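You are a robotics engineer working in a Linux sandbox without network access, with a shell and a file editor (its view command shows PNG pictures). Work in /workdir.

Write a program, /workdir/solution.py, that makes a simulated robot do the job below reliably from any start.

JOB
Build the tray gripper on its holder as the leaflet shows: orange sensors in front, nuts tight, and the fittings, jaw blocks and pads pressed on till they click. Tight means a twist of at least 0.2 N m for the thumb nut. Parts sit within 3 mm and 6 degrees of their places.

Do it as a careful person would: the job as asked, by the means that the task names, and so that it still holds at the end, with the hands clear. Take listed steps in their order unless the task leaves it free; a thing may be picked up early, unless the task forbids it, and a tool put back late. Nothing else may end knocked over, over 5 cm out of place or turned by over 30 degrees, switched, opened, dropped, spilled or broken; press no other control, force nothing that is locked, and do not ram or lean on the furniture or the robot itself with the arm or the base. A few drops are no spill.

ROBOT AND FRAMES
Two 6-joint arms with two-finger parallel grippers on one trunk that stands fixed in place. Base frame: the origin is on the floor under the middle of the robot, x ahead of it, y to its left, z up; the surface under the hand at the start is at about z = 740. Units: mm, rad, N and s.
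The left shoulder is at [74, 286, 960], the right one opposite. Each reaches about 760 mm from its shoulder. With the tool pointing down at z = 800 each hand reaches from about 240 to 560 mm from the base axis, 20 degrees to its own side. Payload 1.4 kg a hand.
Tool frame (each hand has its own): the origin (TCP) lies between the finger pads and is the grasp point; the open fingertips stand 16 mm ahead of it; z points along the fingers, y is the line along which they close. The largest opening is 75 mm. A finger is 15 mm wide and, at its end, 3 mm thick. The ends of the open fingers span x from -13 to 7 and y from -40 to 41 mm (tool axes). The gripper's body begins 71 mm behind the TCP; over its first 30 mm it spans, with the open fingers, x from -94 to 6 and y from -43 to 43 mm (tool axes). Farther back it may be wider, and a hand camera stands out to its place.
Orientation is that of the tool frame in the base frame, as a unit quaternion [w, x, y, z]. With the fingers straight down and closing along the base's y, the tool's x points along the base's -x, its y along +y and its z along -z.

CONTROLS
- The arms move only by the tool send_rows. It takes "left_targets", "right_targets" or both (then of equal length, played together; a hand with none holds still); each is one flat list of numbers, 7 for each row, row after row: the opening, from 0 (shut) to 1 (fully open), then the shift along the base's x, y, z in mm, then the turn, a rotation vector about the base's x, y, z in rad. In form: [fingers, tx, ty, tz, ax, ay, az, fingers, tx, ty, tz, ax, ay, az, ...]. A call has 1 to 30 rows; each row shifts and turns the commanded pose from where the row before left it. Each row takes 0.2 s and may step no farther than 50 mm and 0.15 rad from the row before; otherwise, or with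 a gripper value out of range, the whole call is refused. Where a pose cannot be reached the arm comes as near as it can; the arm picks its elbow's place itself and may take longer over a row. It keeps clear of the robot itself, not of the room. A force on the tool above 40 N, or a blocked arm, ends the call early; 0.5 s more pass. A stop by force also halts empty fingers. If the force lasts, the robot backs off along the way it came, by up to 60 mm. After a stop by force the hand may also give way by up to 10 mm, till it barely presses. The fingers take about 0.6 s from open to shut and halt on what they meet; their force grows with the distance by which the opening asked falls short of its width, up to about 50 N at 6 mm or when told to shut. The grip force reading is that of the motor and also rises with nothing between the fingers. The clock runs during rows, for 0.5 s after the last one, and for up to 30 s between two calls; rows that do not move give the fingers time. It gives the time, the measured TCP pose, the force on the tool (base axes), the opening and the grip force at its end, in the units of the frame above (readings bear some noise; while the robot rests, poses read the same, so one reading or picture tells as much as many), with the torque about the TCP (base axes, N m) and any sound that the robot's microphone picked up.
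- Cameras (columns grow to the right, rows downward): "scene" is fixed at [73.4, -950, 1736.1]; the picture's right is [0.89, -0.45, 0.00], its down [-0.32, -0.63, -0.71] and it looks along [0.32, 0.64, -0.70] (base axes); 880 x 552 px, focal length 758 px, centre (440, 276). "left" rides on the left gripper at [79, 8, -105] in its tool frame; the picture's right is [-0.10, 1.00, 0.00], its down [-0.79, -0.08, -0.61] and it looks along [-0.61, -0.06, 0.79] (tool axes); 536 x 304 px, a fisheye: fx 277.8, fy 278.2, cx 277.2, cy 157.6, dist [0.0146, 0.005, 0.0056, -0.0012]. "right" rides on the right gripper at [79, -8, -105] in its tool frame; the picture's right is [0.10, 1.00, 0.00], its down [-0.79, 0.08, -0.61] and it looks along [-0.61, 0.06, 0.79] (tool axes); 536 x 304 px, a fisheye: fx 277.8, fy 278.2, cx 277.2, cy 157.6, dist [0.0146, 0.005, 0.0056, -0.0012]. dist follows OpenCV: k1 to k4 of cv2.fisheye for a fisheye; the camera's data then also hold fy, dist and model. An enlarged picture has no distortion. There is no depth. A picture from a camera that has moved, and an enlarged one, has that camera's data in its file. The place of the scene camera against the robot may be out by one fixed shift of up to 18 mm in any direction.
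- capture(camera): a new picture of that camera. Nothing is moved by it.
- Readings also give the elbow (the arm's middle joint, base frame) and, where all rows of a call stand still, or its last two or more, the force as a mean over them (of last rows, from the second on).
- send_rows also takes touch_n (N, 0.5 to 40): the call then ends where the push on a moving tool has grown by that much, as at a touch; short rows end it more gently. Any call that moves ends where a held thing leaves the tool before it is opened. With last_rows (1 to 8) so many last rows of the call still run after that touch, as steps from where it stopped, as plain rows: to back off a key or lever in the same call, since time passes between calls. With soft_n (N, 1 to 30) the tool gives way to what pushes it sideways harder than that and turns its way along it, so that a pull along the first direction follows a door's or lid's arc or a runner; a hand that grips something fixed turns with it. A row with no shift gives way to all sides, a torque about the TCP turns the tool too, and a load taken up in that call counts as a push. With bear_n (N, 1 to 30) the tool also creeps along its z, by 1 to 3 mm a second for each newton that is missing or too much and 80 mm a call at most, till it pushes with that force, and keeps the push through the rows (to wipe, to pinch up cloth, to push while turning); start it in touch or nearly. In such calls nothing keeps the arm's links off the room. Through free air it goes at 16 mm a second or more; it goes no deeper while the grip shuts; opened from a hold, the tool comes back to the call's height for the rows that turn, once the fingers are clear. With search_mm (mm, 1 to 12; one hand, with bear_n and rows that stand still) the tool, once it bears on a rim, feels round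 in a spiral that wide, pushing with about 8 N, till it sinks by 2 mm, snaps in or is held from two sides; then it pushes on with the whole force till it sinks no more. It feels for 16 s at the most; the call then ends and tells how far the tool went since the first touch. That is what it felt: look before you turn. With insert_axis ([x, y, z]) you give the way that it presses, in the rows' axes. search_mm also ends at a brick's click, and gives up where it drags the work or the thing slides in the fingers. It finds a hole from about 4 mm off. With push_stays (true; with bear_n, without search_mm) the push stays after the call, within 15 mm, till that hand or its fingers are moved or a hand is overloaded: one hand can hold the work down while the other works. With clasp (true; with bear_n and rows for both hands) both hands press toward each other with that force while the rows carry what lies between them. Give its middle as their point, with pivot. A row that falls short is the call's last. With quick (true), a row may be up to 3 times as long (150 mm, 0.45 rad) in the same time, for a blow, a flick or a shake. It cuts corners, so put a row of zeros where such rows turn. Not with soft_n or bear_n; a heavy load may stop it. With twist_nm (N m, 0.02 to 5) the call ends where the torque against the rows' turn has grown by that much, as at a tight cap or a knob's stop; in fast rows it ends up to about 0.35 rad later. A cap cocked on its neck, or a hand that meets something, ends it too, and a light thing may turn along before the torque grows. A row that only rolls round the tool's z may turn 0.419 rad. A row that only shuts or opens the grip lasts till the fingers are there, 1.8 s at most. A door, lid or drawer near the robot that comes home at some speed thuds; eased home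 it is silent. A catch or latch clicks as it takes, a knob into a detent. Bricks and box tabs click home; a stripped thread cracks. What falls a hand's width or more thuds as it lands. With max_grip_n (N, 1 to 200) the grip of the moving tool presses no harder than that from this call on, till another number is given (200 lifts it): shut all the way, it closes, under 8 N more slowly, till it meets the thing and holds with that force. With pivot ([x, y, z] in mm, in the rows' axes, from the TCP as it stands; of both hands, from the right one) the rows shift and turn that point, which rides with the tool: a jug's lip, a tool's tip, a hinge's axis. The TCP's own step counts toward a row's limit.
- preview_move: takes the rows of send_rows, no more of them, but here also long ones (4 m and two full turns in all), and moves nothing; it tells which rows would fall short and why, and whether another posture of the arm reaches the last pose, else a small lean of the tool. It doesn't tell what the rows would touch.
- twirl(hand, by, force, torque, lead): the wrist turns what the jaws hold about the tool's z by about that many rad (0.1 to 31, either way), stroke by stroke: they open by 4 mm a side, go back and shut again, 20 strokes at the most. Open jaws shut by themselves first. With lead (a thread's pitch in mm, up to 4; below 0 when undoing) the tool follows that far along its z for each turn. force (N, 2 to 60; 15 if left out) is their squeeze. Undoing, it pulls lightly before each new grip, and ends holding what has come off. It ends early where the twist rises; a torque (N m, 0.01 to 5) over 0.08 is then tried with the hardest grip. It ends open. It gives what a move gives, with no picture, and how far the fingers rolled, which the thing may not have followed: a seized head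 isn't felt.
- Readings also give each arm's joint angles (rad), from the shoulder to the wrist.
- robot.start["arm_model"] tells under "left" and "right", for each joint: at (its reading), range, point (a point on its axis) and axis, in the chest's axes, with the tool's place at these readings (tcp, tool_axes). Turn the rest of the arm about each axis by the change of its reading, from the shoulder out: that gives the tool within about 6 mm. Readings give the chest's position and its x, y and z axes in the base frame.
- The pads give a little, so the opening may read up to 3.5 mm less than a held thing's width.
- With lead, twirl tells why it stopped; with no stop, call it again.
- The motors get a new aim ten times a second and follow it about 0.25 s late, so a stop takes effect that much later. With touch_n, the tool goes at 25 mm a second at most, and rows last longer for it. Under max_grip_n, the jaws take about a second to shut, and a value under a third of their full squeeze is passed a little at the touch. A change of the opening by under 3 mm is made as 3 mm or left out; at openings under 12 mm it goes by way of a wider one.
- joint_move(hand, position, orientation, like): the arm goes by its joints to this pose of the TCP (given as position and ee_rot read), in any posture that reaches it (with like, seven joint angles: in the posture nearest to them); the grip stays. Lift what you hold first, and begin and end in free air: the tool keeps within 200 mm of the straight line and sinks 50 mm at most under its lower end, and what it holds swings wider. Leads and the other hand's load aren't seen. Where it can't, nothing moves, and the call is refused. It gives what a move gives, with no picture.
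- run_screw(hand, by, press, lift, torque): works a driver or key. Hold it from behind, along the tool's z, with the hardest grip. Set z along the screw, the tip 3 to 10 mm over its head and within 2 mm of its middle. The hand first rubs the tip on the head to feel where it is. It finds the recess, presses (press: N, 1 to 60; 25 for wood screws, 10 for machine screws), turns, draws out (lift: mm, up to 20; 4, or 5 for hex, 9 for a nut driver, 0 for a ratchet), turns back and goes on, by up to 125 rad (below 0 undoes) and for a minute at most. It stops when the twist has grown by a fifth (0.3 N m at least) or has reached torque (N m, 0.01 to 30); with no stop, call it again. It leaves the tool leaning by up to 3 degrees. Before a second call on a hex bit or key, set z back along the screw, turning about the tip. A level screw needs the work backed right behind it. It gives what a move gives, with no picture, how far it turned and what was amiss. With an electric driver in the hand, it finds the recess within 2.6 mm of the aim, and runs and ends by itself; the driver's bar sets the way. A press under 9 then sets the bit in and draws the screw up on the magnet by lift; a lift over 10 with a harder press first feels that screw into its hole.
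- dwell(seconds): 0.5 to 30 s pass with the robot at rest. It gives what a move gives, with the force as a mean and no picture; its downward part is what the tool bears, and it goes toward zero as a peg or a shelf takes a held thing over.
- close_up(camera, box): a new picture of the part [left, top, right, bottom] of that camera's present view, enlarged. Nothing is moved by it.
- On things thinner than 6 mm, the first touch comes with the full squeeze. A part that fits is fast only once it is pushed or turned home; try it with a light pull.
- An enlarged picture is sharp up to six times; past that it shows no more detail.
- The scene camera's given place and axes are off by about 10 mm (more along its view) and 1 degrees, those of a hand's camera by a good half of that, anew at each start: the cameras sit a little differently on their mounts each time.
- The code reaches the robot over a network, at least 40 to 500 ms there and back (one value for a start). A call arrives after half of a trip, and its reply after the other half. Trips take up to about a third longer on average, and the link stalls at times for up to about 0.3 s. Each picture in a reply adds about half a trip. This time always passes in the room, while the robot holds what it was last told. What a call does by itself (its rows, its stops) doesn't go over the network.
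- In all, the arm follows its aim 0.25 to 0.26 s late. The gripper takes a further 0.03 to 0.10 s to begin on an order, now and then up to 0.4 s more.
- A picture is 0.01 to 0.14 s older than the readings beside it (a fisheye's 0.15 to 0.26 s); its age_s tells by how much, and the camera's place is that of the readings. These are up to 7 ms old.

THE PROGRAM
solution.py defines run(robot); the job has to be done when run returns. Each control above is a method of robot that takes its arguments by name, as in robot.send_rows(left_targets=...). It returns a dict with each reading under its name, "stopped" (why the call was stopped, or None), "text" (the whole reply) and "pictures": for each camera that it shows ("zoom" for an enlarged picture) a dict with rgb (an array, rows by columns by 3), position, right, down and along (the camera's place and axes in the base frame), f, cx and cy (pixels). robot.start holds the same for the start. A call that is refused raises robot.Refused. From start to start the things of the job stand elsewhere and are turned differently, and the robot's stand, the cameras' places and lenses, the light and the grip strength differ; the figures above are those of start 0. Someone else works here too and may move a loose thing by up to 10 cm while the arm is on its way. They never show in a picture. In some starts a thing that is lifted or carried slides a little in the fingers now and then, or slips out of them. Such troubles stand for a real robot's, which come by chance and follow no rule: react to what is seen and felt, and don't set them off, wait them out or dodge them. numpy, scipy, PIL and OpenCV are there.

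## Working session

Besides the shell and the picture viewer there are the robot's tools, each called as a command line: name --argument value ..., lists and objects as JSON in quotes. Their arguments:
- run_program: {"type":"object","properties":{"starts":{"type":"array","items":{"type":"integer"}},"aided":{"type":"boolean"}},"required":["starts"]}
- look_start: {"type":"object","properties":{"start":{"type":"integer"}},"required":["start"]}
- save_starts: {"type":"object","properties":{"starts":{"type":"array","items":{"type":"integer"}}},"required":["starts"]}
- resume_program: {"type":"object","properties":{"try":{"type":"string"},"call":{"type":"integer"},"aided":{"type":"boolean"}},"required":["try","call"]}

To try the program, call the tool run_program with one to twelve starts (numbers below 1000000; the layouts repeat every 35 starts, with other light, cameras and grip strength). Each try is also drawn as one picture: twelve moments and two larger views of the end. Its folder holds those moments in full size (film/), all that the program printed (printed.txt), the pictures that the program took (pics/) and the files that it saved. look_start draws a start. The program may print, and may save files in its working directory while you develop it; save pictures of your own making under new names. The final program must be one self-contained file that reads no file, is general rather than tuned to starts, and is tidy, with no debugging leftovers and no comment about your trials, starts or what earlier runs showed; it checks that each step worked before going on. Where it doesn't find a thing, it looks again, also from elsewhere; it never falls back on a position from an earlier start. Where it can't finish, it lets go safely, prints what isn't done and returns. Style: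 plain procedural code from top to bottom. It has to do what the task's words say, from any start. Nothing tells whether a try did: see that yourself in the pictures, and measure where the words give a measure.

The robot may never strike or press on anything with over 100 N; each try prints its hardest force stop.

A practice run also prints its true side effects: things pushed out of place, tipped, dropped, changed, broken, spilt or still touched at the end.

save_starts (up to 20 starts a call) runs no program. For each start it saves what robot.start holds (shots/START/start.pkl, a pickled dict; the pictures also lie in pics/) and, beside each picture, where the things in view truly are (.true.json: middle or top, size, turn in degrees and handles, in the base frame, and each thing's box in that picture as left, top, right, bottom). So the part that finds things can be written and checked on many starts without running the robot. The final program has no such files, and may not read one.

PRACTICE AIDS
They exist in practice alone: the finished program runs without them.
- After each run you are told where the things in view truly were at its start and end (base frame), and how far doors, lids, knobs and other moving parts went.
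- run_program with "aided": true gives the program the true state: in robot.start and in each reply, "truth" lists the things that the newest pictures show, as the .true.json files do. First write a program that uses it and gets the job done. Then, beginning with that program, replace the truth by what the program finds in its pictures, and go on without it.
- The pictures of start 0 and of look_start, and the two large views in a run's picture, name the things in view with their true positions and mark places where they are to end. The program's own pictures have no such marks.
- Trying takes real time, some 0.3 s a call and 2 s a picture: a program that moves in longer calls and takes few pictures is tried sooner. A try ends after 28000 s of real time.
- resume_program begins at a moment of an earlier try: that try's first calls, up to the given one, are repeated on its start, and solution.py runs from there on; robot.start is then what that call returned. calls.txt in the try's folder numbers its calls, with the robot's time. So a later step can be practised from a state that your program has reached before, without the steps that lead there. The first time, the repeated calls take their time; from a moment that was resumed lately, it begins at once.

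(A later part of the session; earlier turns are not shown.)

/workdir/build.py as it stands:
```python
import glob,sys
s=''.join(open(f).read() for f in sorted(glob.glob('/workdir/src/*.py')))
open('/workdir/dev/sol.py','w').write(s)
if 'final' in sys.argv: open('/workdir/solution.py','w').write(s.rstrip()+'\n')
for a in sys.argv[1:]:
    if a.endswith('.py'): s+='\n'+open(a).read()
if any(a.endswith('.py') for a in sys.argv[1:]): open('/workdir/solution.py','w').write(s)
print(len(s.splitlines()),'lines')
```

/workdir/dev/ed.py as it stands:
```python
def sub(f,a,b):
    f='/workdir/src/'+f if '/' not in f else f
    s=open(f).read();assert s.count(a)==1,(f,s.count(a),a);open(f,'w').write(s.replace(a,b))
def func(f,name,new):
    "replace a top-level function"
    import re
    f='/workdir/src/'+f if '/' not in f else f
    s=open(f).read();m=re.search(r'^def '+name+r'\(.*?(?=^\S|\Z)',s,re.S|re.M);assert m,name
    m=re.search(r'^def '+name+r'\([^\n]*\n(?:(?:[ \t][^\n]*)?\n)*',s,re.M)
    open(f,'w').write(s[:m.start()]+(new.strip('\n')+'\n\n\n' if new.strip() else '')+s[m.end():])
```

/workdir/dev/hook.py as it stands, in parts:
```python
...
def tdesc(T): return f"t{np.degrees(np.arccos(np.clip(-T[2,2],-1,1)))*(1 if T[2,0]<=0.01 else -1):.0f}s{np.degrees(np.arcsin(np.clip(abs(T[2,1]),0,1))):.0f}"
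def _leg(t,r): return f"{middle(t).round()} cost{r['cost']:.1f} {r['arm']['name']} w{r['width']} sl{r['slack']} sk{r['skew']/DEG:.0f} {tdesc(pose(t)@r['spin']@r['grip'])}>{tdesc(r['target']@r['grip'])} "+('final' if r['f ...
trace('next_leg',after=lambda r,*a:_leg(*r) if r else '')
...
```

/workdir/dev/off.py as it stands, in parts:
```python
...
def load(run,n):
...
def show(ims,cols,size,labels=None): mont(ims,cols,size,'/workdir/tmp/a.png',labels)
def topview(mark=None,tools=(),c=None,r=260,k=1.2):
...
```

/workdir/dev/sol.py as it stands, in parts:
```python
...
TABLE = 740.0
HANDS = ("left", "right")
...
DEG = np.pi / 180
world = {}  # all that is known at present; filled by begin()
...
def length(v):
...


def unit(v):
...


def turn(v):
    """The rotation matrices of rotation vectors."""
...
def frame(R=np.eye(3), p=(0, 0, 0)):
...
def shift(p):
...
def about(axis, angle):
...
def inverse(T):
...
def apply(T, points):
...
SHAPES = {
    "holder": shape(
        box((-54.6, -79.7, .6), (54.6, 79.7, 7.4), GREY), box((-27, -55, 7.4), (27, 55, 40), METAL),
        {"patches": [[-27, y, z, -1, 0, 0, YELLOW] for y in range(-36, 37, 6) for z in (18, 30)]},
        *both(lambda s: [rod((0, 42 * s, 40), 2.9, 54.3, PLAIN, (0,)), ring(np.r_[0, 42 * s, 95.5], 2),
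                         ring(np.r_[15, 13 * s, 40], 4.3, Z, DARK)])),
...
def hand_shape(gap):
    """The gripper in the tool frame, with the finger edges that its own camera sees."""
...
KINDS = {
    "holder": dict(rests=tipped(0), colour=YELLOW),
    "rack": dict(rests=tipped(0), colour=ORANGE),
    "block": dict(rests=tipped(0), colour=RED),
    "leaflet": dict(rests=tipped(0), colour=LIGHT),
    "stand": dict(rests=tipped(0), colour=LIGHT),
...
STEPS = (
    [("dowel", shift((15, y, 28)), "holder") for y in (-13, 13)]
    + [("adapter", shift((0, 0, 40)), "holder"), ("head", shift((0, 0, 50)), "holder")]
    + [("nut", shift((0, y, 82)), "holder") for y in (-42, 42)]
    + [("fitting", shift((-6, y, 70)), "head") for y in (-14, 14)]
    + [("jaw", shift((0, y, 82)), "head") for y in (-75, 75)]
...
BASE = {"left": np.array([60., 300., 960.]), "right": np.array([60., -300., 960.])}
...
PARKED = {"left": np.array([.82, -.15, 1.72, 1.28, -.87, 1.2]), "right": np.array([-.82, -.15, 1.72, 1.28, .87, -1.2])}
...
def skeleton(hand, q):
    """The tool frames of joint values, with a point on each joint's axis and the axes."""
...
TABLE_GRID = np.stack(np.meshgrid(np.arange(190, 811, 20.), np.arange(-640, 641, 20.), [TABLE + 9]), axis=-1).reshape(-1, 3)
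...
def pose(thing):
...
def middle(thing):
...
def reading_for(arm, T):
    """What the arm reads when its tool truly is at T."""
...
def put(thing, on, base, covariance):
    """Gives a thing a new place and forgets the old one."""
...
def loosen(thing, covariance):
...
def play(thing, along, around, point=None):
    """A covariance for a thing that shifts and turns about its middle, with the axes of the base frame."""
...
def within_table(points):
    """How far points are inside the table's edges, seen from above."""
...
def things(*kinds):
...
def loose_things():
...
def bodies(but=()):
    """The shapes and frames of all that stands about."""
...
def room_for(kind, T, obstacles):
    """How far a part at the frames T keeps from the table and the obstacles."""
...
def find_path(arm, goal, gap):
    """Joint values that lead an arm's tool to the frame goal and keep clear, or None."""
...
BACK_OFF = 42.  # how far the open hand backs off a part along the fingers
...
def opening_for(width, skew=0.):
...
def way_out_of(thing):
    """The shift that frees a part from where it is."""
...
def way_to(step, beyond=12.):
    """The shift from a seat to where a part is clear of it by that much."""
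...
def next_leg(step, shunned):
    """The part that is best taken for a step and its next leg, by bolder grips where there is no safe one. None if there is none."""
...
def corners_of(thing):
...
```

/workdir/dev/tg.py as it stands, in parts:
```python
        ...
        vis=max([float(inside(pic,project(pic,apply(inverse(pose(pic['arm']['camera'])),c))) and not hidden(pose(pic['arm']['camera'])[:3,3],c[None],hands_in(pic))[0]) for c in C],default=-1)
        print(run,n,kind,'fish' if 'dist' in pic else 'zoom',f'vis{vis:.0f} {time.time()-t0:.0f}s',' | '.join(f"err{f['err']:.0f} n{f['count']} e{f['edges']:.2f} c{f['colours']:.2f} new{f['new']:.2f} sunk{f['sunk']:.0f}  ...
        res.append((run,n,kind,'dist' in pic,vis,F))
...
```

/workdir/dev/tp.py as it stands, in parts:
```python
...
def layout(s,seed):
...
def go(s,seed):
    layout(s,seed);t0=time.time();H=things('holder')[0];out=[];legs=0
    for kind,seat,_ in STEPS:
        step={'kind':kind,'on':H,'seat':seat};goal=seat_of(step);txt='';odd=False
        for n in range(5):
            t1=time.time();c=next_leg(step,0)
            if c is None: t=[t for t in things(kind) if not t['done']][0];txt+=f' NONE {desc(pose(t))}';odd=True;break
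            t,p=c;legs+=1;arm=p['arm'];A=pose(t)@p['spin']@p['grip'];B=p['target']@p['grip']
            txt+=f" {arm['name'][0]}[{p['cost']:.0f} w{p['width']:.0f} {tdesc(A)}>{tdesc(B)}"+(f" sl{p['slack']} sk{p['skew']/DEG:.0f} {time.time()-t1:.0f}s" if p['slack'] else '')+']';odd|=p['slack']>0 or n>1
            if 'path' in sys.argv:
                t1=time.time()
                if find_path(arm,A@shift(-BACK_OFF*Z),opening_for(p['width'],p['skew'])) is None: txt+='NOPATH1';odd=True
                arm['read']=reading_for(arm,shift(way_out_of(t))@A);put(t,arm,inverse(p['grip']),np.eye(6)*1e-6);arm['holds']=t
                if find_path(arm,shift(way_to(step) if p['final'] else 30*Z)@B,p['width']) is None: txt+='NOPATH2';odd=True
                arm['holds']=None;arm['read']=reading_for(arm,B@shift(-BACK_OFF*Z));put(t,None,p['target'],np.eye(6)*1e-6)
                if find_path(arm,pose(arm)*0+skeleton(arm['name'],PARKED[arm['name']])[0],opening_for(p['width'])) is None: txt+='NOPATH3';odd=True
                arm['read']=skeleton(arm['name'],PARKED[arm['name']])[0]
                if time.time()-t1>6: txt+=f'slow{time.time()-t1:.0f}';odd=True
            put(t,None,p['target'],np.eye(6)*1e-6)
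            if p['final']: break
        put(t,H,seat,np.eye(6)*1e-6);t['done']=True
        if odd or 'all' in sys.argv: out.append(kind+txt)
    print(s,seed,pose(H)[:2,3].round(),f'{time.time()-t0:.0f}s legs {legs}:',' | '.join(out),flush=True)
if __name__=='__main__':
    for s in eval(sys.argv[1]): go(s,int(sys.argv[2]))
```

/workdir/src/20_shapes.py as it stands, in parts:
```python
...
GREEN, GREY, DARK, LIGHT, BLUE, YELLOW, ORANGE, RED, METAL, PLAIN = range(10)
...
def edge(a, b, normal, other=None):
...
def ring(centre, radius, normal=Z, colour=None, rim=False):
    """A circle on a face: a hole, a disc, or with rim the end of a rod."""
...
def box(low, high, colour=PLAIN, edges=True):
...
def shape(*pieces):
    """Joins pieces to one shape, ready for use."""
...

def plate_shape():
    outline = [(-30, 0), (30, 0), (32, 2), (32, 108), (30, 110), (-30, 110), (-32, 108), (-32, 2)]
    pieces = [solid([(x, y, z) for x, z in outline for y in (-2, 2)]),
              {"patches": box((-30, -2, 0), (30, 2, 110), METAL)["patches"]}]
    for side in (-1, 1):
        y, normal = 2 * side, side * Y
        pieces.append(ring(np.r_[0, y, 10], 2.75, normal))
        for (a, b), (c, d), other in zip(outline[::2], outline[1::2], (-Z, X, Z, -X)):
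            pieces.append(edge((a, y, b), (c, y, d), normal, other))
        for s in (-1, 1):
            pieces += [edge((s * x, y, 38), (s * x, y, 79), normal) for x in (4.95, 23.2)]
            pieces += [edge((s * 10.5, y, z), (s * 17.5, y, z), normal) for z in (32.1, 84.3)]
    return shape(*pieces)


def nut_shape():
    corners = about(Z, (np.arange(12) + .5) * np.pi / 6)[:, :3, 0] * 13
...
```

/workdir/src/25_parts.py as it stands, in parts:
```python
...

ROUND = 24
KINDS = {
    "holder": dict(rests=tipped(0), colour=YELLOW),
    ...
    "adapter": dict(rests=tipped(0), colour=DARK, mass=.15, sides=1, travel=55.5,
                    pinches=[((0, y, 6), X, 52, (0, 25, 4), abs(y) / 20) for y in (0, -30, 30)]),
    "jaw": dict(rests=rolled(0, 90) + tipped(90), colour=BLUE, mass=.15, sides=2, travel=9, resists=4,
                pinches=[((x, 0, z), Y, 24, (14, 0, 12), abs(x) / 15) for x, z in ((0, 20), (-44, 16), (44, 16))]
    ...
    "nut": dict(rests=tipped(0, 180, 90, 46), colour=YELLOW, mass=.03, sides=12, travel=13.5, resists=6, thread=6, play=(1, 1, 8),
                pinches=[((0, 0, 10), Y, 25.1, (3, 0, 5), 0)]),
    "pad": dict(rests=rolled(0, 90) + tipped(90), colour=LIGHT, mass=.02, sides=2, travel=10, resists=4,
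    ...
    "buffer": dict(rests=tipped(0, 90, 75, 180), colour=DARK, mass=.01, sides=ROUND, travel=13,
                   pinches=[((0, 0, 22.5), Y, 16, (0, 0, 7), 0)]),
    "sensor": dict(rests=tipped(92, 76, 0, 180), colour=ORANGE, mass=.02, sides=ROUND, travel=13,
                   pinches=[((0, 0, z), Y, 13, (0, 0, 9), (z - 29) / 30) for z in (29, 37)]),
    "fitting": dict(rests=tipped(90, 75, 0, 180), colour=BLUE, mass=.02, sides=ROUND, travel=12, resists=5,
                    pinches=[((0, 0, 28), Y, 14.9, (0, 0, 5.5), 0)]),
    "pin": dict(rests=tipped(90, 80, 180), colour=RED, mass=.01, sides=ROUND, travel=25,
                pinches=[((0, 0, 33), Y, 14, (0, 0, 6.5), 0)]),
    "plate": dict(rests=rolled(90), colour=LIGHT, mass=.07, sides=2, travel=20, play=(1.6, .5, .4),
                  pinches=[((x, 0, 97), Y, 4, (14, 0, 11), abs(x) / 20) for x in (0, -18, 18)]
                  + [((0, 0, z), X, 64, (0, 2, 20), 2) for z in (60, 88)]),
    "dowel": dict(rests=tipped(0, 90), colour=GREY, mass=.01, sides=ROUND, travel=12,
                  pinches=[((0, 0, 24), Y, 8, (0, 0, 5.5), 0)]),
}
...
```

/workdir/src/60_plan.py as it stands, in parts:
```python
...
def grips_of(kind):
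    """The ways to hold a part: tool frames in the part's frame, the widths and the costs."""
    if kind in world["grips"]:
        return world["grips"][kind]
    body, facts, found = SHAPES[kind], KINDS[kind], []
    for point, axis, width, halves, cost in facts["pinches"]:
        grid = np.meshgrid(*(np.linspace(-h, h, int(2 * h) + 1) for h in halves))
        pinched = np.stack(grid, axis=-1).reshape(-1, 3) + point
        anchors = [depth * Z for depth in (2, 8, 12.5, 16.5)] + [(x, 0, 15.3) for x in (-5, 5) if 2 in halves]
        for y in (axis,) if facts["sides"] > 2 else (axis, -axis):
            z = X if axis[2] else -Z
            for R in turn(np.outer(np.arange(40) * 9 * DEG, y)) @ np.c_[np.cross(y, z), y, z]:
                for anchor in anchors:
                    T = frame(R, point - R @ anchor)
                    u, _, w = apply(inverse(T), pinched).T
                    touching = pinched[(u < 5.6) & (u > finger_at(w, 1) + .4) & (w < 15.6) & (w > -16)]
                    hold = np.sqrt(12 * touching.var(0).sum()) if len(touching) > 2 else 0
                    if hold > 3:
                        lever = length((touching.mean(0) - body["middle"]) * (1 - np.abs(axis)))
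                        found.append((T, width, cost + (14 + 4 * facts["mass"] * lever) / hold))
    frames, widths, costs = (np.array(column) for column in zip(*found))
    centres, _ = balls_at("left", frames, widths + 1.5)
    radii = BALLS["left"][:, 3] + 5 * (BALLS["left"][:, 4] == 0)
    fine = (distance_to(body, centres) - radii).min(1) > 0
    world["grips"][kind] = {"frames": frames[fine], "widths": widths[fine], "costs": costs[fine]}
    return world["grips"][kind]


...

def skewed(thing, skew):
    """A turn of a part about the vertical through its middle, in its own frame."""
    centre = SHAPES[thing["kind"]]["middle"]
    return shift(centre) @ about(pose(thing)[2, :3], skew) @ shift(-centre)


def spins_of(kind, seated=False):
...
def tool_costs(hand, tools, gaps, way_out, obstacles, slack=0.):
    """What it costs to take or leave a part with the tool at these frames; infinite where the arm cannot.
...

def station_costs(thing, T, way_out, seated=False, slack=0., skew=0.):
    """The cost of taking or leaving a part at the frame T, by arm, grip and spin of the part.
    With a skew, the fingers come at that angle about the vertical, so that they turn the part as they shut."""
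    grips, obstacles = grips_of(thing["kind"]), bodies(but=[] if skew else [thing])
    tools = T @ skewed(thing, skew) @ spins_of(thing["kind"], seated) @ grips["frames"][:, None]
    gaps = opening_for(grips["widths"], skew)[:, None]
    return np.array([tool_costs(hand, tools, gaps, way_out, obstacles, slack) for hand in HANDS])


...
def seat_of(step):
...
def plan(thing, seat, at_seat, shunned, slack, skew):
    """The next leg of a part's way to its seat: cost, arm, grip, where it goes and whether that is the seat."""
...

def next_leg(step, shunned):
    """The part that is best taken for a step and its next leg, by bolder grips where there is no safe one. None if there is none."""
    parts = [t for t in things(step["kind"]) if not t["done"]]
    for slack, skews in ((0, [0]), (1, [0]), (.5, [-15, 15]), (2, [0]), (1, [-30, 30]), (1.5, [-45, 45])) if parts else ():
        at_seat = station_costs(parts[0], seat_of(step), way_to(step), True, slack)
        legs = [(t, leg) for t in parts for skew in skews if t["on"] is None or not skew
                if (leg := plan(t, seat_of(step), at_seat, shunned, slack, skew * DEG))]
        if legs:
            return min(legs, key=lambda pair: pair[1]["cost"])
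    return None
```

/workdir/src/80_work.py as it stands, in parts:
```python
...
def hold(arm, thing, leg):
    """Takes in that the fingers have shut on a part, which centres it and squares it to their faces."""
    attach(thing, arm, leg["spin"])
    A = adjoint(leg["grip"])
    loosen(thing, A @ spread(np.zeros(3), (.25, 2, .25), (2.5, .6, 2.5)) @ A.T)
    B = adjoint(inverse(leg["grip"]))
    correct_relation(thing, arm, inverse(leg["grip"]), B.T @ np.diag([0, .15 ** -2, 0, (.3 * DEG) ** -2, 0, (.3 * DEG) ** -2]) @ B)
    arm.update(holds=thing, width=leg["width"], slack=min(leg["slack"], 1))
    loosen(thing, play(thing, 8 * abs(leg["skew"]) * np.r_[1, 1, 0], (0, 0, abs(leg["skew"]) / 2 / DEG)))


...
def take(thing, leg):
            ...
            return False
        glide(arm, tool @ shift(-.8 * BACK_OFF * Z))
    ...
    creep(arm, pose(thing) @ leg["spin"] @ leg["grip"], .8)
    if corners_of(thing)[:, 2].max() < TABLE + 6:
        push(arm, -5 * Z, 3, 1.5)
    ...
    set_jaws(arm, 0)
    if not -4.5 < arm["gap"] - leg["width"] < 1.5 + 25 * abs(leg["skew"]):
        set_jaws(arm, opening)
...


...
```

```bash
cd /workdir; python3 build.py >/dev/null; mkdir -p falls; cat > dev/drop.py <<'EOF'
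# my own little drop simulator (shapes from SHAPES): python3 drop.py "[layouts]" seed n  -> falls/*.pkl
import sys,mujoco
from tp import *
def quat(R): x,y,z,w=Rotation.from_matrix(R).as_quat();return f'{w} {x} {y} {z}'
def model(t,T,hand=None):
    meshes=[];geoms=[]
    def g(c,extra=''):
        meshes.append(f'<mesh name="m{len(meshes)}" vertex="'+' '.join('%.5f'%v for v in (c/1e3).ravel())+'"/>');return f'<geom type="mesh" mesh="m{len(meshes)-1}" {extra}/>'
    def gs(body,extra):
        out=''
        for c in body['solids']:
            r=length(c[:,:2]-c[:,:2].mean(0))
            if len(c)==32 and np.ptp(r)<1e-3 and len(set(c[:,2].round(3)))==2: out+=f'<geom type="cylinder" size="{r[0]/1e3} {np.ptp(c[:,2])/2e3}" pos="{c[:,0].mean()/1e3} {c[:,1].mean()/1e3} {c[:,2].mean()/1e3}" {extra}/>'
            else: out+=g(c,extra)
        return out
    for b,F in bodies([t]):
        if length(F[:2,3]-T[:2,3])<420: geoms+=[g(apply(F,c)) for c in b['solids']]
    x0=pose(things('holder')[0])[0,3]-225;k=t['kind'];B=SHAPES[k];vol=sum(ConvexHull(c).volume for c in B['solids'])*1e-9
    part=gs(B,f'density="{KINDS[k]["mass"]/vol}"')
    mocap='' if hand is None else '<body name="h" mocap="true">'+''.join(g(c) for c in hand['solids'])+'</body>'
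    xml=f'''<mujoco><option timestep="0.001" cone="elliptic" impratio="3"><flag multiccd="enable"/></option><default><geom solref="0.004 0.8" condim="6" friction="0.6 0.002 0.0002"/></default><asset>{''.join(meshes)}</asset><worldbody>
    <geom type="box" size="0.5 0.8 0.02" pos="{x0/1e3+.5} 0 {TABLE/1e3-.02}"/>{''.join(geoms)}<body pos="{' '.join(map(str,T[:3,3]/1e3))}" quat="{quat(T[:3,:3])}"><freejoint/>{part}</body>{mocap}</worldbody></mujoco>'''
    m=mujoco.MjModel.from_xml_string(xml);return m,mujoco.MjData(m)
def got(d): w,x,y,z=d.qpos[3:7];return frame(Rotation.from_quat([x,y,z,w]).as_matrix(),d.qpos[:3]*1e3)
def rest(m,d,T=4):
    for i in range(int(T*10)):
        mujoco.mj_step(m,d,100)
        if d.qpos[2]<.6 or i>2 and np.abs(d.qvel[:3]).max()<3e-4: break
    return got(d)
def fall(t,T,v,rnd):
    m,d=model(t,T);d.qvel[:3]=v/1e3;d.qvel[3:]=rnd.normal(size=3)*1.;return rest(m,d)
def settle_at(t,T): return rest(*model(t,shift(.3*Z)@T),2)
def go(s,seed,n):
    layout(s,0);H=things('holder')[0];rnd=np.random.default_rng(seed*100+s);world.pop('odds',None);world['unseen']=np.ones(len(TABLE_GRID))
    for t in world['things']: t.setdefault('last',None);t.setdefault('misses',0)
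    for i,(kind,seat,_) in enumerate(STEPS):
        step={'kind':kind,'on':H,'seat':seat};t,p=next_leg(step,0);arm=p['arm'];A=pose(t)@p['spin']@p['grip'];B=p['target']@p['grip'];up=way_out_of(t)
        arm['read']=reading_for(arm,shift(up)@A);put(t,arm,inverse(p['grip']),np.eye(6)*1e-6);arm['holds']=t
        q=find_path(arm,shift(way_to(step,26) if p['final'] else 30*Z)@B,p['width']);arm['holds']=None;arm['read']=skeleton(arm['name'],PARKED[arm['name']])[0]
        if q is not None:
            Ts=np.concatenate([skeleton(arm['name'],np.linspace(a,b,40))[0][1:] for a,b in zip(q,q[1:])]);way=length(up)+np.cumsum(np.r_[0,length(np.diff(Ts[:,:3,3],axis=0))])
            for j in range(n*(2 if kind in('adapter','head') else 1)):
                while (d:=rnd.exponential(170)+10)>way[-2]: pass
                k=np.argmax(way>=d);T=Ts[k]@inverse(p['grip']);U=fall(t,T,SPEED*unit(Ts[k+1,:3,3]-Ts[k,:3,3]),rnd)
                put(t,None,U,np.eye(6)*1e-6)
                pickle.dump(({k:v for k,v in world.items() if k!='grips'},step,t,T),open(f'/workdir/falls/{kind}_{s}_{i}_{seed}{j}.pkl','wb'))
        put(t,H,seat,np.eye(6)*1e-6);t['done']=True
SPEED=110
if __name__=='__main__':
    for s in eval(sys.argv[1]): t0=time.time();go(s,int(sys.argv[2]),int(sys.argv[3]));print(s,round(time.time()-t0),flush=True)
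EOF
cd dev; export OMP_NUM_THREADS=1; (timeout 560 python3 drop.py "[3,4,5,6,7]" 0 3 > /tmp/d1.txt 2>&1 &) ; timeout 560 python3 drop.py "[8,9,10,11]" 0 3 2>&1 | tail; cat /tmp/d1.txt; ls ../falls | wc -l
```

```text
8 10
9 8
10 9
11 8
3 11
4 10
5 9
514
```

```bash
cd /workdir; cat > dev/tq.py <<'EOF'
# plans for the dropped states: python3 tq.py "glob" [part of] ; writes /tmp/tq_*.txt
import sys
from drop import *
def get(f):
    w,step,t,T=pickle.load(open(f,'rb'));g=world.get('grips',{});world.clear();world.update(w,grips=g)
    for o in things(t['kind']): o['done']=o is not t
    return step,t,T
def tilt(T): return np.degrees(np.arccos(np.clip(T[2,2],-1,1)))
def one(f):
    step,t,T=get(f);kind=t['kind'];H=pose(things('holder')[0]);m=middle(t)
    txt=f"{os.path.basename(f)[:-4]} @{(m-H[:3,3]).round().astype(int)} tilt{tilt(pose(t)):.0f} rolled{length((m-apply(T,SHAPES[kind]['middle']))[:2]):.0f}"
    if m[2]<TABLE: return txt+' FLOOR'
    t0=time.time()
    for n in range(6):
        c=next_leg(step,0)
        if c is None:
            if 'nudge_test' in globals() and (r:=nudge_test(t)): txt+=r;continue
            return txt+' NONE'
        t,p=c;arm=p['arm'];A=pose(t)@p['spin']@p['grip'];B=p['target']@p['grip']
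        txt+=f" {arm['name'][0]}[{p['cost']:.0f} w{p['width']:.0f} {tdesc(A)}>{tdesc(B)}"+(f" sl{p['slack']} sk{p['skew']/DEG:.0f}" if p['slack'] else '')+']'
        if find_path(arm,A@shift(-BACK_OFF*Z),opening_for(p['width'],p['skew'])) is None: txt+=' NOPATH'
        if p['final']: return txt+f' {time.time()-t0:.0f}s'
        put(t,None,settle_at(t,p['target']),np.eye(6)*1e-6)
    return txt+' LONG'
if __name__=='__main__':
    import multiprocessing as mp,collections
    fs=sorted(glob.glob('/workdir/falls/'+sys.argv[1]+'.pkl'))
    with mp.Pool(2) as p: out=p.map(one,fs,2)
    open('/tmp/tq.txt','w').write('\n'.join(out)+'\n')
    for k in KINDS:
        o=[l for l in out if l.startswith(k)]
        if o: print(k,len(o),{w:sum(w in l for l in o) for w in('FLOOR','NONE','LONG','NOPATH','sl2','sk-','sk1','sk3','sk4','NUDGE') if any(w in l for l in o)},'rolled',np.percentile([int(l.split('rolled')[1].split()[0]) for l in o],[50,90]))
EOF
cd dev; export OMP_NUM_THREADS=1; time timeout 570 python3 tq.py "*"
```

```text
head 54 {} rolled [11. 20.]
adapter 54 {'NONE': 3} rolled [11.5 17.5]
jaw 54 {'NONE': 1, 'sk-': 2, 'sk1': 1} rolled [14.  58.9]
nut 54 {} rolled [10.5 65.6]
pad 54 {'NONE': 3, 'sk-': 5} rolled [13.5 28.8]
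buffer 54 {'FLOOR': 1, 'NONE': 6, 'sl2': 3, 'sk1': 3} rolled [31.  82.1]
sensor 54 {'NONE': 3, 'sl2': 2, 'sk1': 1} rolled [37.5 68.6]
fitting 54 {'NONE': 1, 'sl2': 2, 'sk-': 1, 'sk1': 2} rolled [32.  65.4]
pin 54 {'NONE': 3, 'sl2': 1, 'sk-': 1} rolled [11.  44.4]
plate 54 {'NONE': 14, 'sl2': 2, 'sk-': 6, 'sk1': 2, 'sk3': 1, 'sk4': 1} rolled [ 65. 101.]
dowel 54 {'NONE': 2, 'sl2': 3, 'sk3': 1, 'sk4': 1} rolled [26.  39.1]
real	2m43.659s
user	5m14.786s
sys	0m6.398s
```

```bash
cd /workdir; grep NONE /tmp/tq.txt | cut -c1-130; cat > dev/tw.py <<'EOF'
# top views of dropped states: python3 tw.py pattern-in-/tmp/tq.txt
from tq import *
names=[l.split()[0] for l in open('/tmp/tq.txt') if all(a in l for a in sys.argv[1:])][:24];ims=[]
for n in names:
    step,t,T=get(f'/workdir/falls/{n}.pkl');ims.append(topview(t,r=150,k=.9))
show(ims,6,270,names)
EOF
cd dev; python3 tw.py NONE
```

```text
adapter_10_2_03 @[54 -6 12] tilt0 rolled58 NONE
adapter_4_2_01 @[ 22 127  18] tilt174 rolled53 NONE
adapter_9_2_01 @[74  8 10] tilt172 rolled37 NONE
buffer_11_10_01 @[  70 -152    8] tilt90 rolled80 NONE
buffer_11_10_02 @[ -14 -100    8] tilt90 rolled31 NONE
buffer_11_11_00 @[92 73  8] tilt90 rolled48 NONE
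buffer_3_10_01 @[45 10 15] tilt90 rolled99 NONE
buffer_5_11_00 @[ 156 -204    8] tilt90 rolled31 NONE
buffer_8_11_02 @[55 12 15] tilt90 rolled47 NONE
dowel_4_0_00 @[-108   14    4] tilt90 rolled33 NONE
dowel_5_1_00 @[55 34 11] tilt90 rolled48 NONE
fitting_5_6_00 @[ 91 -45   7] tilt90 rolled105 NONE
jaw_7_8_02 @[  10 -124   12] tilt90 rolled66 NONE
pad_4_18_02 @[  34 -103    9] tilt180 rolled14 NONE
pad_7_19_01 @[ 87 -46  13] tilt6 rolled21 NONE
pad_9_19_02 @[ 82 -24  12] tilt92 rolled8 NONE
pin_3_17_01 @[ 71 -33   7] tilt90 rolled74 NONE
pin_5_17_01 @[ -57 -317    7] tilt90 rolled43 NONE
pin_8_17_01 @[ -51 -286    7] tilt90 rolled23 NONE
plate_10_14_01 @[ -45 -176   14] tilt90 rolled100 NONE
plate_10_15_00 @[154 -59   2] tilt90 rolled77 NONE
plate_10_15_01 @[95 29  7] tilt94 rolled58 NONE
plate_11_14_01 @[ -53 -140    2] tilt90 rolled96 NONE
plate_11_14_02 @[  18 -141   17] tilt90 rolled64 NONE
plate_11_15_00 @[ 170 -211    2] tilt90 rolled89 NONE
plate_11_15_01 @[ 147 -201    6] tilt90 rolled63 NONE
plate_3_14_00 @[ 79 -70   7] tilt94 rolled100 NONE
plate_3_15_00 @[  -2 -139    6] tilt87 rolled127 NONE
plate_4_14_01 @[ -60 -192   16] tilt90 rolled99 NONE
plate_6_14_02 @[ -29 -334   21] tilt90 rolled80 NONE
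plate_6_15_01 @[   4 -149   18] tilt90 rolled12 NONE
plate_8_15_01 @[ 116 -240   23] tilt91 rolled59 NONE
plate_9_15_01 @[ 114 -155   18] tilt90 rolled41 NONE
sensor_3_13_01 @[-38 -67  14] tilt91 rolled22 NONE
sensor_4_13_02 @[  14 -101    7] tilt91 rolled46 NONE
sensor_5_13_02 @[-10 -90  10] tilt73 rolled50 NONE
```

View /workdir/tmp/a.png

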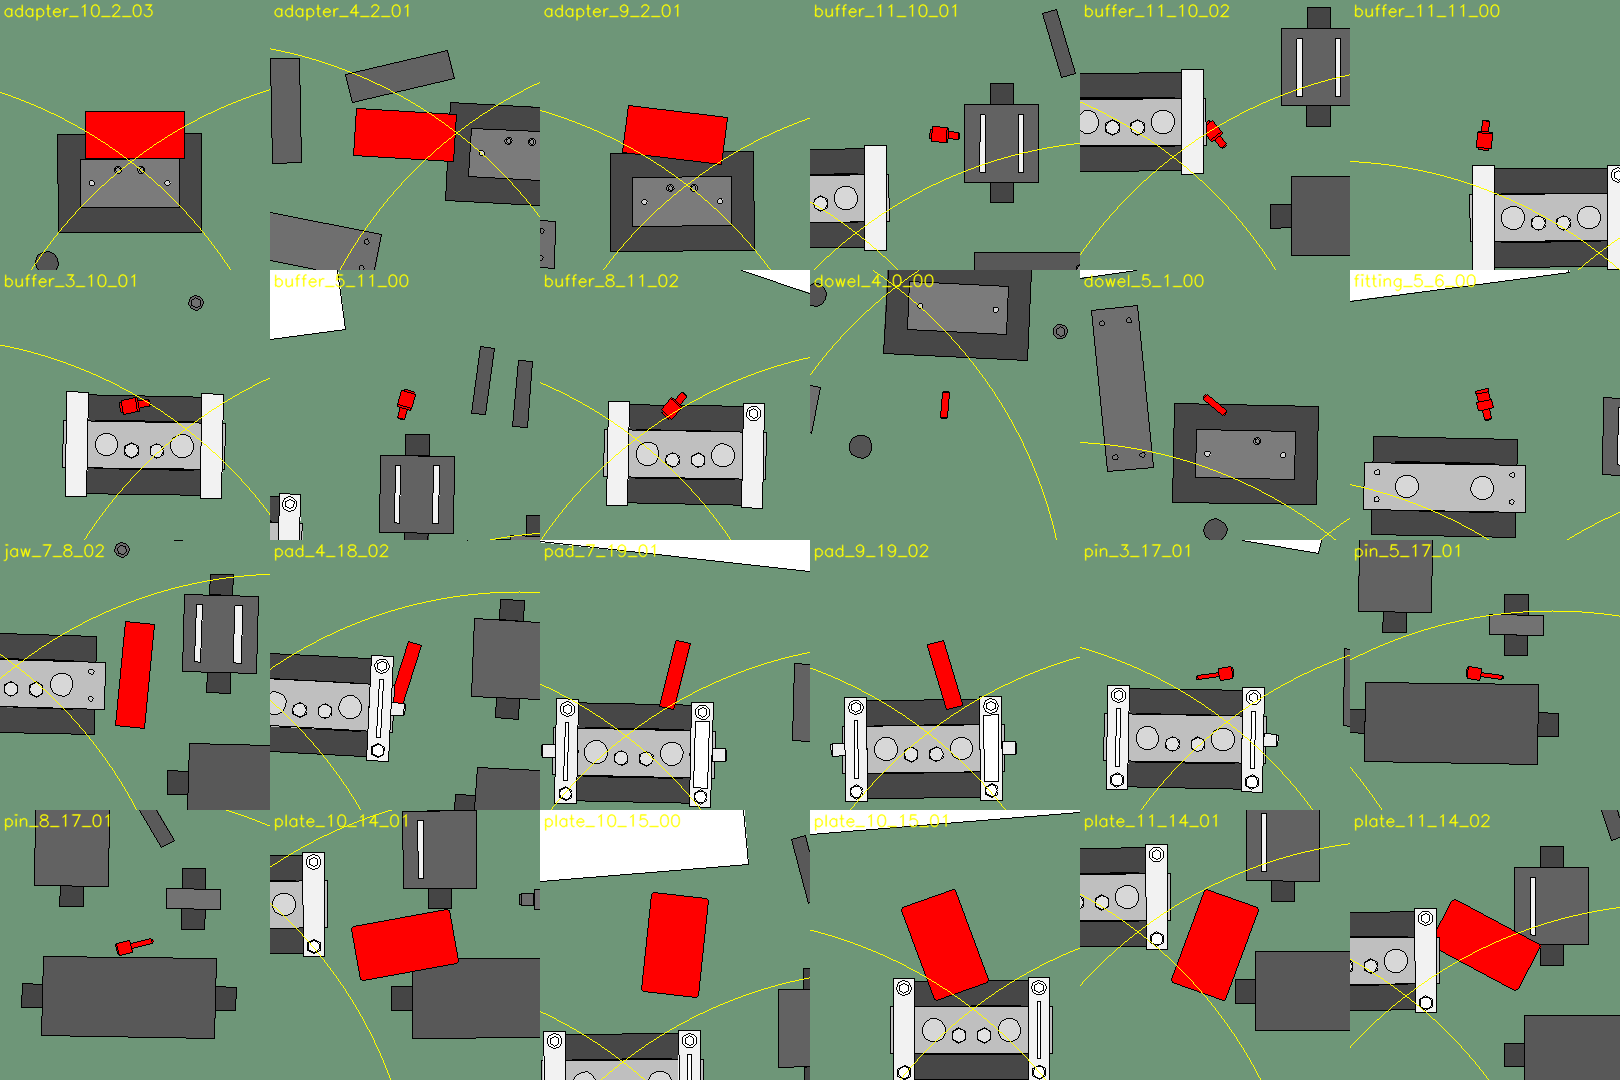

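```bash
cd /workdir; cat > /tmp/p.py <<'EOF'
import sys;sys.path.insert(0,'/workdir/dev')
from ed import *
func('20_shapes.py','plate_shape','''
def plate_shape():
    """A plate with two windows, which leave three bars between its ends."""
    outline = [(-30, 0), (30, 0), (32, 2), (32, 108), (30, 110), (-30, 110), (-32, 108), (-32, 2)]
    pieces = [box((left, -2, low), (right, 2, high), METAL, edges=False) for left, right, low, high in (
        (-32, 32, 0, 32), (-32, 32, 84.4, 110), (-32, -23.2, 31, 85.4), (-4.95, 4.95, 31, 85.4), (23.2, 32, 31, 85.4))]
    for side in (-1, 1):
        y, normal = 2 * side, side * Y
        pieces.append(ring(np.r_[0, y, 10], 2.75, normal))
        for (a, b), (c, d), other in zip(outline[::2], outline[1::2], (-Z, X, Z, -X)):
            pieces.append(edge((a, y, b), (c, y, d), normal, other))
        for s in (-1, 1):
            pieces += [edge((s * x, y, 38), (s * x, y, 79), normal) for x in (4.95, 23.2)]
            pieces += [edge((s * 10.5, y, z), (s * 17.5, y, z), normal) for z in (32.1, 84.3)]
    return shape(*pieces)
''')
f='25_parts.py'
sub(f,"pinches=[((0, y, 6), X, 52, (0, 25, 4), abs(y) / 20) for y in (0, -30, 30)]),",
 """pinches=[((0, y, 6), X, 52, (0, 25, 4), abs(y) / 20) for y in (0, -30, 30)]
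                    + [((0, y, 4), X, 52, (0, 8, 4), 4) for y in (0, -46, 46)] + [((0, y, 5), Z, 10, (20, 7, 0), 6) for y in (-47, 47)]),""")
sub(f,"pinches=[((0, 0, 10), Y, 25.1, (3, 0, 5), 0)]),","pinches=[((0, 0, 10), Y, 25.1, (3, 0, 5), 0), end_to_end(15, 7)]),")
sub(f,"pinches=[((0, 0, 22.5), Y, 16, (0, 0, 7), 0)]),","pinches=[((0, 0, 22.5), Y, 16, (0, 0, 7), 0), ((0, 0, 6), Y, 8, (0, 0, 5), 8), end_to_end(33, 2.5)]),")
sub(f,"pinches=[((0, 0, z), Y, 13, (0, 0, 9), (z - 29) / 30) for z in (29, 37)]),","""pinches=[((0, 0, z), Y, 13, (0, 0, 9), (z - 29) / 30) for z in (29, 37)]
                   + [((0, 0, 6), Y, 8, (0, 0, 5), 8), end_to_end(47.3, 2.5)]),""")
sub(f,"pinches=[((0, 0, 28), Y, 14.9, (0, 0, 5.5), 0)]),","pinches=[((0, 0, 28), Y, 14.9, (0, 0, 5.5), 0), ((0, 0, 6), Y, 8, (0, 0, 4.5), 8), end_to_end(34.3, 2.5)]),")
sub(f,"pinches=[((0, 0, 33), Y, 14, (0, 0, 6.5), 0)]),","pinches=[((0, 0, 33), Y, 14, (0, 0, 6.5), 0), ((0, 0, 12), Y, 5, (0, 0, 9), 8), end_to_end(41, 1.5)]),")
sub(f,"""+ [((0, 0, z), X, 64, (0, 2, 20), 2) for z in (60, 88)]),""",
"""+ [((x, 0, z), Y, 4, (3, 0, 12), 6) for x in (-27.6, 27.6) for z in (14, 55)] + [((0, 0, 13), Y, 4, (14, 0, 11), 6)]
                  + [((0, 0, z), X, 64, (0, 2, 20), 2) for z in (25, 60, 88)]
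                  + [((x, 0, z), X, width, (0, 2, 12), 3 + abs(x) / 8) for x, width in ((0, 9.9), (-27.6, 8.8), (27.6, 8.8)) for z in (50, 66)]),""")
sub(f,"pinches=[((0, 0, 24), Y, 8, (0, 0, 5.5), 0)]),","pinches=[((0, 0, z), Y, 8, (0, 0, 5.5), cost) for z, cost in ((24, 0), (6.6, 2))] + [end_to_end(30.6, 2.5)]),")
sub(f,'''ROUND = 24
''','''def end_to_end(size, half):
    return (0, 0, size / 2), Z, size, (half, half, 0), 6


ROUND = 24
''')
f='60_plan.py'
sub(f,"[(x, 0, 15.3) for x in (-5, 5) if 2 in halves]","[(x, 0, 15.3 - 1 * (width <= 8)) for x in (-5, 5) if 2 in halves or width <= 8]")
sub(f,"np.arange(40) * 9 * DEG","np.arange(1 if axis[2] and facts[\"sides\"] > 2 else 40) * 9 * DEG")
EOF
python3 /tmp/p.py; python3 build.py; cd dev; export OMP_NUM_THREADS=1; python3 -c "
from tq import *
world['grips']={}
for k in KINDS:
    if 'pinches' in KINDS[k]: t=time.time();g=grips_of(k);print(k,len(g['costs']),dict(zip(*np.unique(g['widths'],return_counts=True))),round(time.time()-t,1))
" | sed 's/np.float64//g;s/np.int64//g'; grep -E "NONE|sl2|sk-?[34]" /tmp/tq.txt | cut -d' ' -f1 > /tmp/hard.txt; wc -l /tmp/hard.txt; python3 - <<'EOF'
s=open('/workdir/dev/tq.py').read()
s=s.replace("    with mp.Pool","    if sys.argv[1]=='hard': fs=['/workdir/falls/'+n+'.pkl' for n in open('/tmp/hard.txt').read().split()]\n    with mp.Pool")
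open('/workdir/dev/tq.py','w').write(s)
EOF
time timeout 500 python3 tq.py hard; grep NONE /tmp/tq.txt | cut -c1-130
```

```text
2334 lines
head 800 {(32): (160), (52): (640)} 0.3
adapter 2192 {(10): (480), (52): (1712)} 0.2
jaw 1608 {(24): (796), (32): (812)} 0.2
nut 164 {(15.0): (4), (25.1): (160)} 0.0
pad 1888 {(16.0): (944), (18.6): (944)} 0.2
buffer 220 {(8): (64), (16): (152), (33): (4)} 0.1
sensor 374 {(8.0): (66), (13.0): (304), (47.3): (4)} 0.1
fitting 203 {(8.0): (49), (14.9): (150), (34.3): (4)} 0.1
pin 272 {(5): (116), (14): (152), (41): (4)} 0.0
plate 5698 {(4.0): (2852), (8.8): (1028), (9.9): (514), (64.0): (1304)} 1.1
dowel 444 {(8.0): (440), (30.6): (4)} 0.0
58 /tmp/hard.txt
adapter 3 {'NONE': 2, 'sk-': 1} rolled [53. 57.]
jaw 1 {'NONE': 1} rolled [66. 66.]
pad 5 {'NONE': 3, 'sk-': 2} rolled [14.  49.8]
buffer 9 {'NONE': 2, 'sk1': 1} rolled [ 47.  118.2]
sensor 5 {'sl2': 2} rolled [37.  48.4]
fitting 4 {'NONE': 1} rolled [51.5 93.3]
pin 5 {} rolled [43. 70.]
plate 19 {'NONE': 1, 'sl2': 1, 'sk-': 2, 'sk1': 1, 'sk3': 1, 'sk4': 1} rolled [ 77.  101.2]
dowel 7 {'sk-': 2, 'sk3': 1} rolled [34.  41.4]
adapter_4_2_01 @[ 22 127  18] tilt174 rolled53 NONE
adapter_9_2_01 @[74  8 10] tilt172 rolled37 NONE
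buffer_11_10_01 @[  70 -152    8] tilt90 rolled80 NONE
buffer_5_11_00 @[ 156 -204    8] tilt90 rolled31 NONE
fitting_5_6_00 @[ 91 -45   7] tilt90 rolled105 NONE
jaw_7_8_02 @[  10 -124   12] tilt90 rolled66 NONE
pad_4_18_02 @[  34 -103    9] tilt180 rolled14 NONE
pad_7_19_01 @[ 87 -46  13] tilt6 rolled21 NONE
pad_9_19_02 @[ 82 -24  12] tilt92 rolled8 NONE
plate_3_14_00 @[ 79 -70   7] tilt94 rolled100 NONE
real	0m49.555s
user	1m35.221s
sys	0m1.660s
```

```bash
cd /workdir; cat > /tmp/p.py <<'EOF'
import sys;sys.path.insert(0,'/workdir/dev')
from ed import *
f='60_plan.py'
func(f,'opening_for','''
def opening_for(width, skew=0 * Z):
    return np.minimum(width + 10. + 70 * length(skew), 75.)
''')
func(f,'skewed','''
def skewed(thing, skew):
    """A turn of a part about its middle by a rotation vector of the base frame, in its own frame."""
    centre = SHAPES[thing["kind"]]["middle"]
    return shift(centre) @ frame(turn(skew @ pose(thing)[:3, :3])) @ shift(-centre)
''')
sub(f,"seated=False, slack=0., skew=0.):","seated=False, slack=0., skew=0 * Z):")
sub(f,"With a skew, the fingers come at that angle about the vertical, so that they turn the part as they shut.","With a skew, the fingers come turned by that rotation vector, so that they turn the part as they shut.")
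sub(f,"bodies(but=[] if skew else [thing])","bodies(but=[] if skew.any() else [thing])")
func(f,'next_leg','''
def next_leg(step, shunned):
    """The part that is best taken for a step and its next leg, by bolder grips where there is no safe one. None if there is none."""
    parts = [t for t in things(step["kind"]) if not t["done"]]
    leans = about(Z, np.arange(6) * np.pi / 3)[:, :3, 0]
    for slack, skews in ((0, [0 * Z]), (1, [0 * Z]), (.5, [-15 * Z, 15 * Z, *(12 * leans)]), (2, [0 * Z]),
                         (1, [-30 * Z, 30 * Z, *(24 * leans)]), (1.5, [-45 * Z, 45 * Z])) if parts else ():
        at_seat = station_costs(parts[0], seat_of(step), way_to(step), True, slack)
        legs = [(t, leg) for t in parts for skew in skews if t["on"] is None or not skew.any()
                if (leg := plan(t, seat_of(step), at_seat, shunned, slack, skew * DEG))]
        if legs:
            return min(legs, key=lambda pair: pair[1]["cost"])
    return None


def fingertip_frames(point):
    """Tool frames, in many attitudes, whose lowest fingertip corner is at a point."""
    R = np.array([about(Z, yaw * DEG) @ about(Y, (180 - tilt) * DEG) @ about(X, side * DEG)
                  for yaw in range(0, 360, 15) for tilt in range(-54, 73, 9) for side in (-25, 0, 25)])
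    return shift(point) @ R @ shift(-16 * Z + np.outer(5 * np.sign(R[:, 2, 0].round(3)), X))


def plan_nudge(thing):
    """How the shut fingertips best push a part to where it is easier to grip: arm, tool frame and shift. None if they cannot."""
    kind, T, corners, options = thing["kind"], pose(thing), corners_of(thing), []
    obstacles, firm, low = bodies(but=[thing]), bodies(but=loose_things()), corners[:, 2].min()
    for way in about(Z, np.arange(16) * np.pi / 8)[:, :3, 0]:
        start = middle(thing) + way * (((corners - middle(thing)) @ way).min() - 8)
        tools = fingertip_frames(np.r_[start[:2], low + max(1.6, .3 * np.ptp(corners[:, 2]))])
        costs = np.array([tool_costs(hand, tools, 0., 15 * Z, bodies(), 1.5) for hand in HANDS])
        for far in (15, 30, 45, 65, 90):
            there = shift(far * way) @ T
            costs = np.maximum(costs, [tool_costs(hand, shift((far + 6) * way) @ tools, 0., 15 * Z, obstacles, 1.5) for hand in HANDS])
            if not np.isfinite(costs.min()) or room_for(kind, there, firm) < min(room_for(kind, T, firm), 0) - 2:
                break
            place = middle(thing) + far * way
            grip = (station_costs(thing, there, 30 * Z, slack=1).min(-1) + grips_of(kind)["costs"]).min()
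            reach = min(length((place - BASE[hand])[:2]) for hand in HANDS)
            hand, i = np.unravel_index(costs.argmin(), costs.shape)
            if within_table(place) > 60:
                options.append((min(grip, 30) + reach / 30 + costs.min() / 3 + 3 * world["random"].random(), hand, tools[i], (far + 6) * way))
    _, hand, tool, way = min(options, key=lambda option: option[0], default=(None,) * 4)
    return options and (world[HANDS[hand]], tool, way)
''')
f='80_work.py'
sub(f,'''loosen(thing, play(thing, 8 * abs(leg["skew"]) * np.r_[1, 1, 0], (0, 0, abs(leg["skew"]) / 2 / DEG)))''','''loosen(thing, play(thing, 8 * length(leg["skew"]), np.abs(leg["skew"]) / 2 / DEG))''')
sub(f,'''25 * abs(leg["skew"])''','''25 * length(leg["skew"])''')
sub(f,"TABLE + 6:","TABLE + 9:")
EOF
python3 /tmp/p.py; python3 build.py; cd dev; sed -i "s/p\['skew'\]\/DEG:.0f/length(p['skew'])\/DEG*(1 if p['skew'][2] else -1):.0f/" tq.py tp.py td.py; sed -i "s/r\['skew'\]\/DEG:.0f/length(r['skew'])\/DEG*(1 if r['skew'][2] else -1):.0f/" hook.py; python3 - <<'EOF'
s=open('/workdir/dev/tq.py').read()
s=s.replace("def one(f):",'''def nudge_test(t):
    t0=time.time();r=plan_nudge(t)
    if not r: return
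    arm,tool,way=r;path=find_path(arm,tool@shift(-BACK_OFF*Z),0.);m0=middle(t);m,d=model(t,shift(.2*Z)@pose(t),hand_shape(0.1));x,y,z,w=Rotation.from_matrix(tool[:3,:3]).as_quat();d.mocap_quat[0]=w,x,y,z;n=int(length(way)/25*1000)
    for i in range(n): d.mocap_pos[0]=(tool[:3,3]+way*i/n)/1e3;mujoco.mj_step(m,d)
    d.mocap_pos[0,2]+=.5;put(t,None,rest(m,d),np.eye(6)*1e-6)
    return f" NUDGE({arm['name'][0]} {tdesc(tool)} {way[:2].round()}->{(middle(t)-m0).round()} {time.time()-t0:.0f}s{' NOPATH' if path is None else ''})"
def one(f):''')
open('/workdir/dev/tq.py','w').write(s)
EOF
export OMP_NUM_THREADS=1; time timeout 560 python3 tq.py hard; grep -E "NONE|NUDGE|LONG|NOPATH" /tmp/tq.txt | cut -c1-330
```

```text
2366 lines
adapter 3 {'LONG': 1, 'sk-': 1, 'sk4': 1, 'NUDGE': 2} rolled [53. 57.]
jaw 1 {'sk-': 1} rolled [66. 66.]
pad 5 {'sk-': 3, 'sk3': 2} rolled [14.  49.8]
buffer 9 {'NONE': 2, 'sk-': 3} rolled [ 47.  118.2]
sensor 5 {'sl2': 1, 'sk-': 4} rolled [37.  48.4]
fitting 4 {'NONE': 1, 'NUDGE': 1} rolled [51.5 93.3]
pin 5 {'sk-': 2} rolled [43. 70.]
plate 19 {'sl2': 1, 'sk-': 5, 'sk1': 1, 'sk4': 2} rolled [ 77.  101.2]
dowel 7 {'sk-': 2, 'sk1': 1, 'sk3': 1} rolled [34.  41.4]
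adapter_4_2_01 @[ 22 127  18] tilt174 rolled53 NUDGE(l t18s0 [-50.  50.]->[ 3. -6.  8.] 6s) r[6 w52 t45s45>t9s0 sl1 sk-24] 10s
adapter_9_2_01 @[74  8 10] tilt172 rolled37 NUDGE(r t26s25 [ 0. 96.]->[ 7. 87. -1.] 4s) NUDGE(l t18s0 [-27.  66.]->[-31.  14.   1.] 5s) NUDGE(l t9s0 [-27.  66.]->[-43.  31.  -5.] 5s) NUDGE(l t9s0 [36. 36.]->[30.  2. -0.] 4s) NUDGE(l t9s0 [-89.  37.]->[-20.   3.  -0.] 4s) NUDGE(l t9s0 [-68.  68.]->[-11.   5.   0.] 5s) LONG
buffer_11_10_01 @[  70 -152    8] tilt90 rolled80 NONE
buffer_5_11_00 @[ 156 -204    8] tilt90 rolled31 NONE
fitting_5_6_00 @[ 91 -45   7] tilt90 rolled105 NUDGE(r t43s20 [-15.  15.]->[-1.  7.  0.] 2s) NONE
real	1m43.385s
user	3m19.976s
sys	0m2.879s
```

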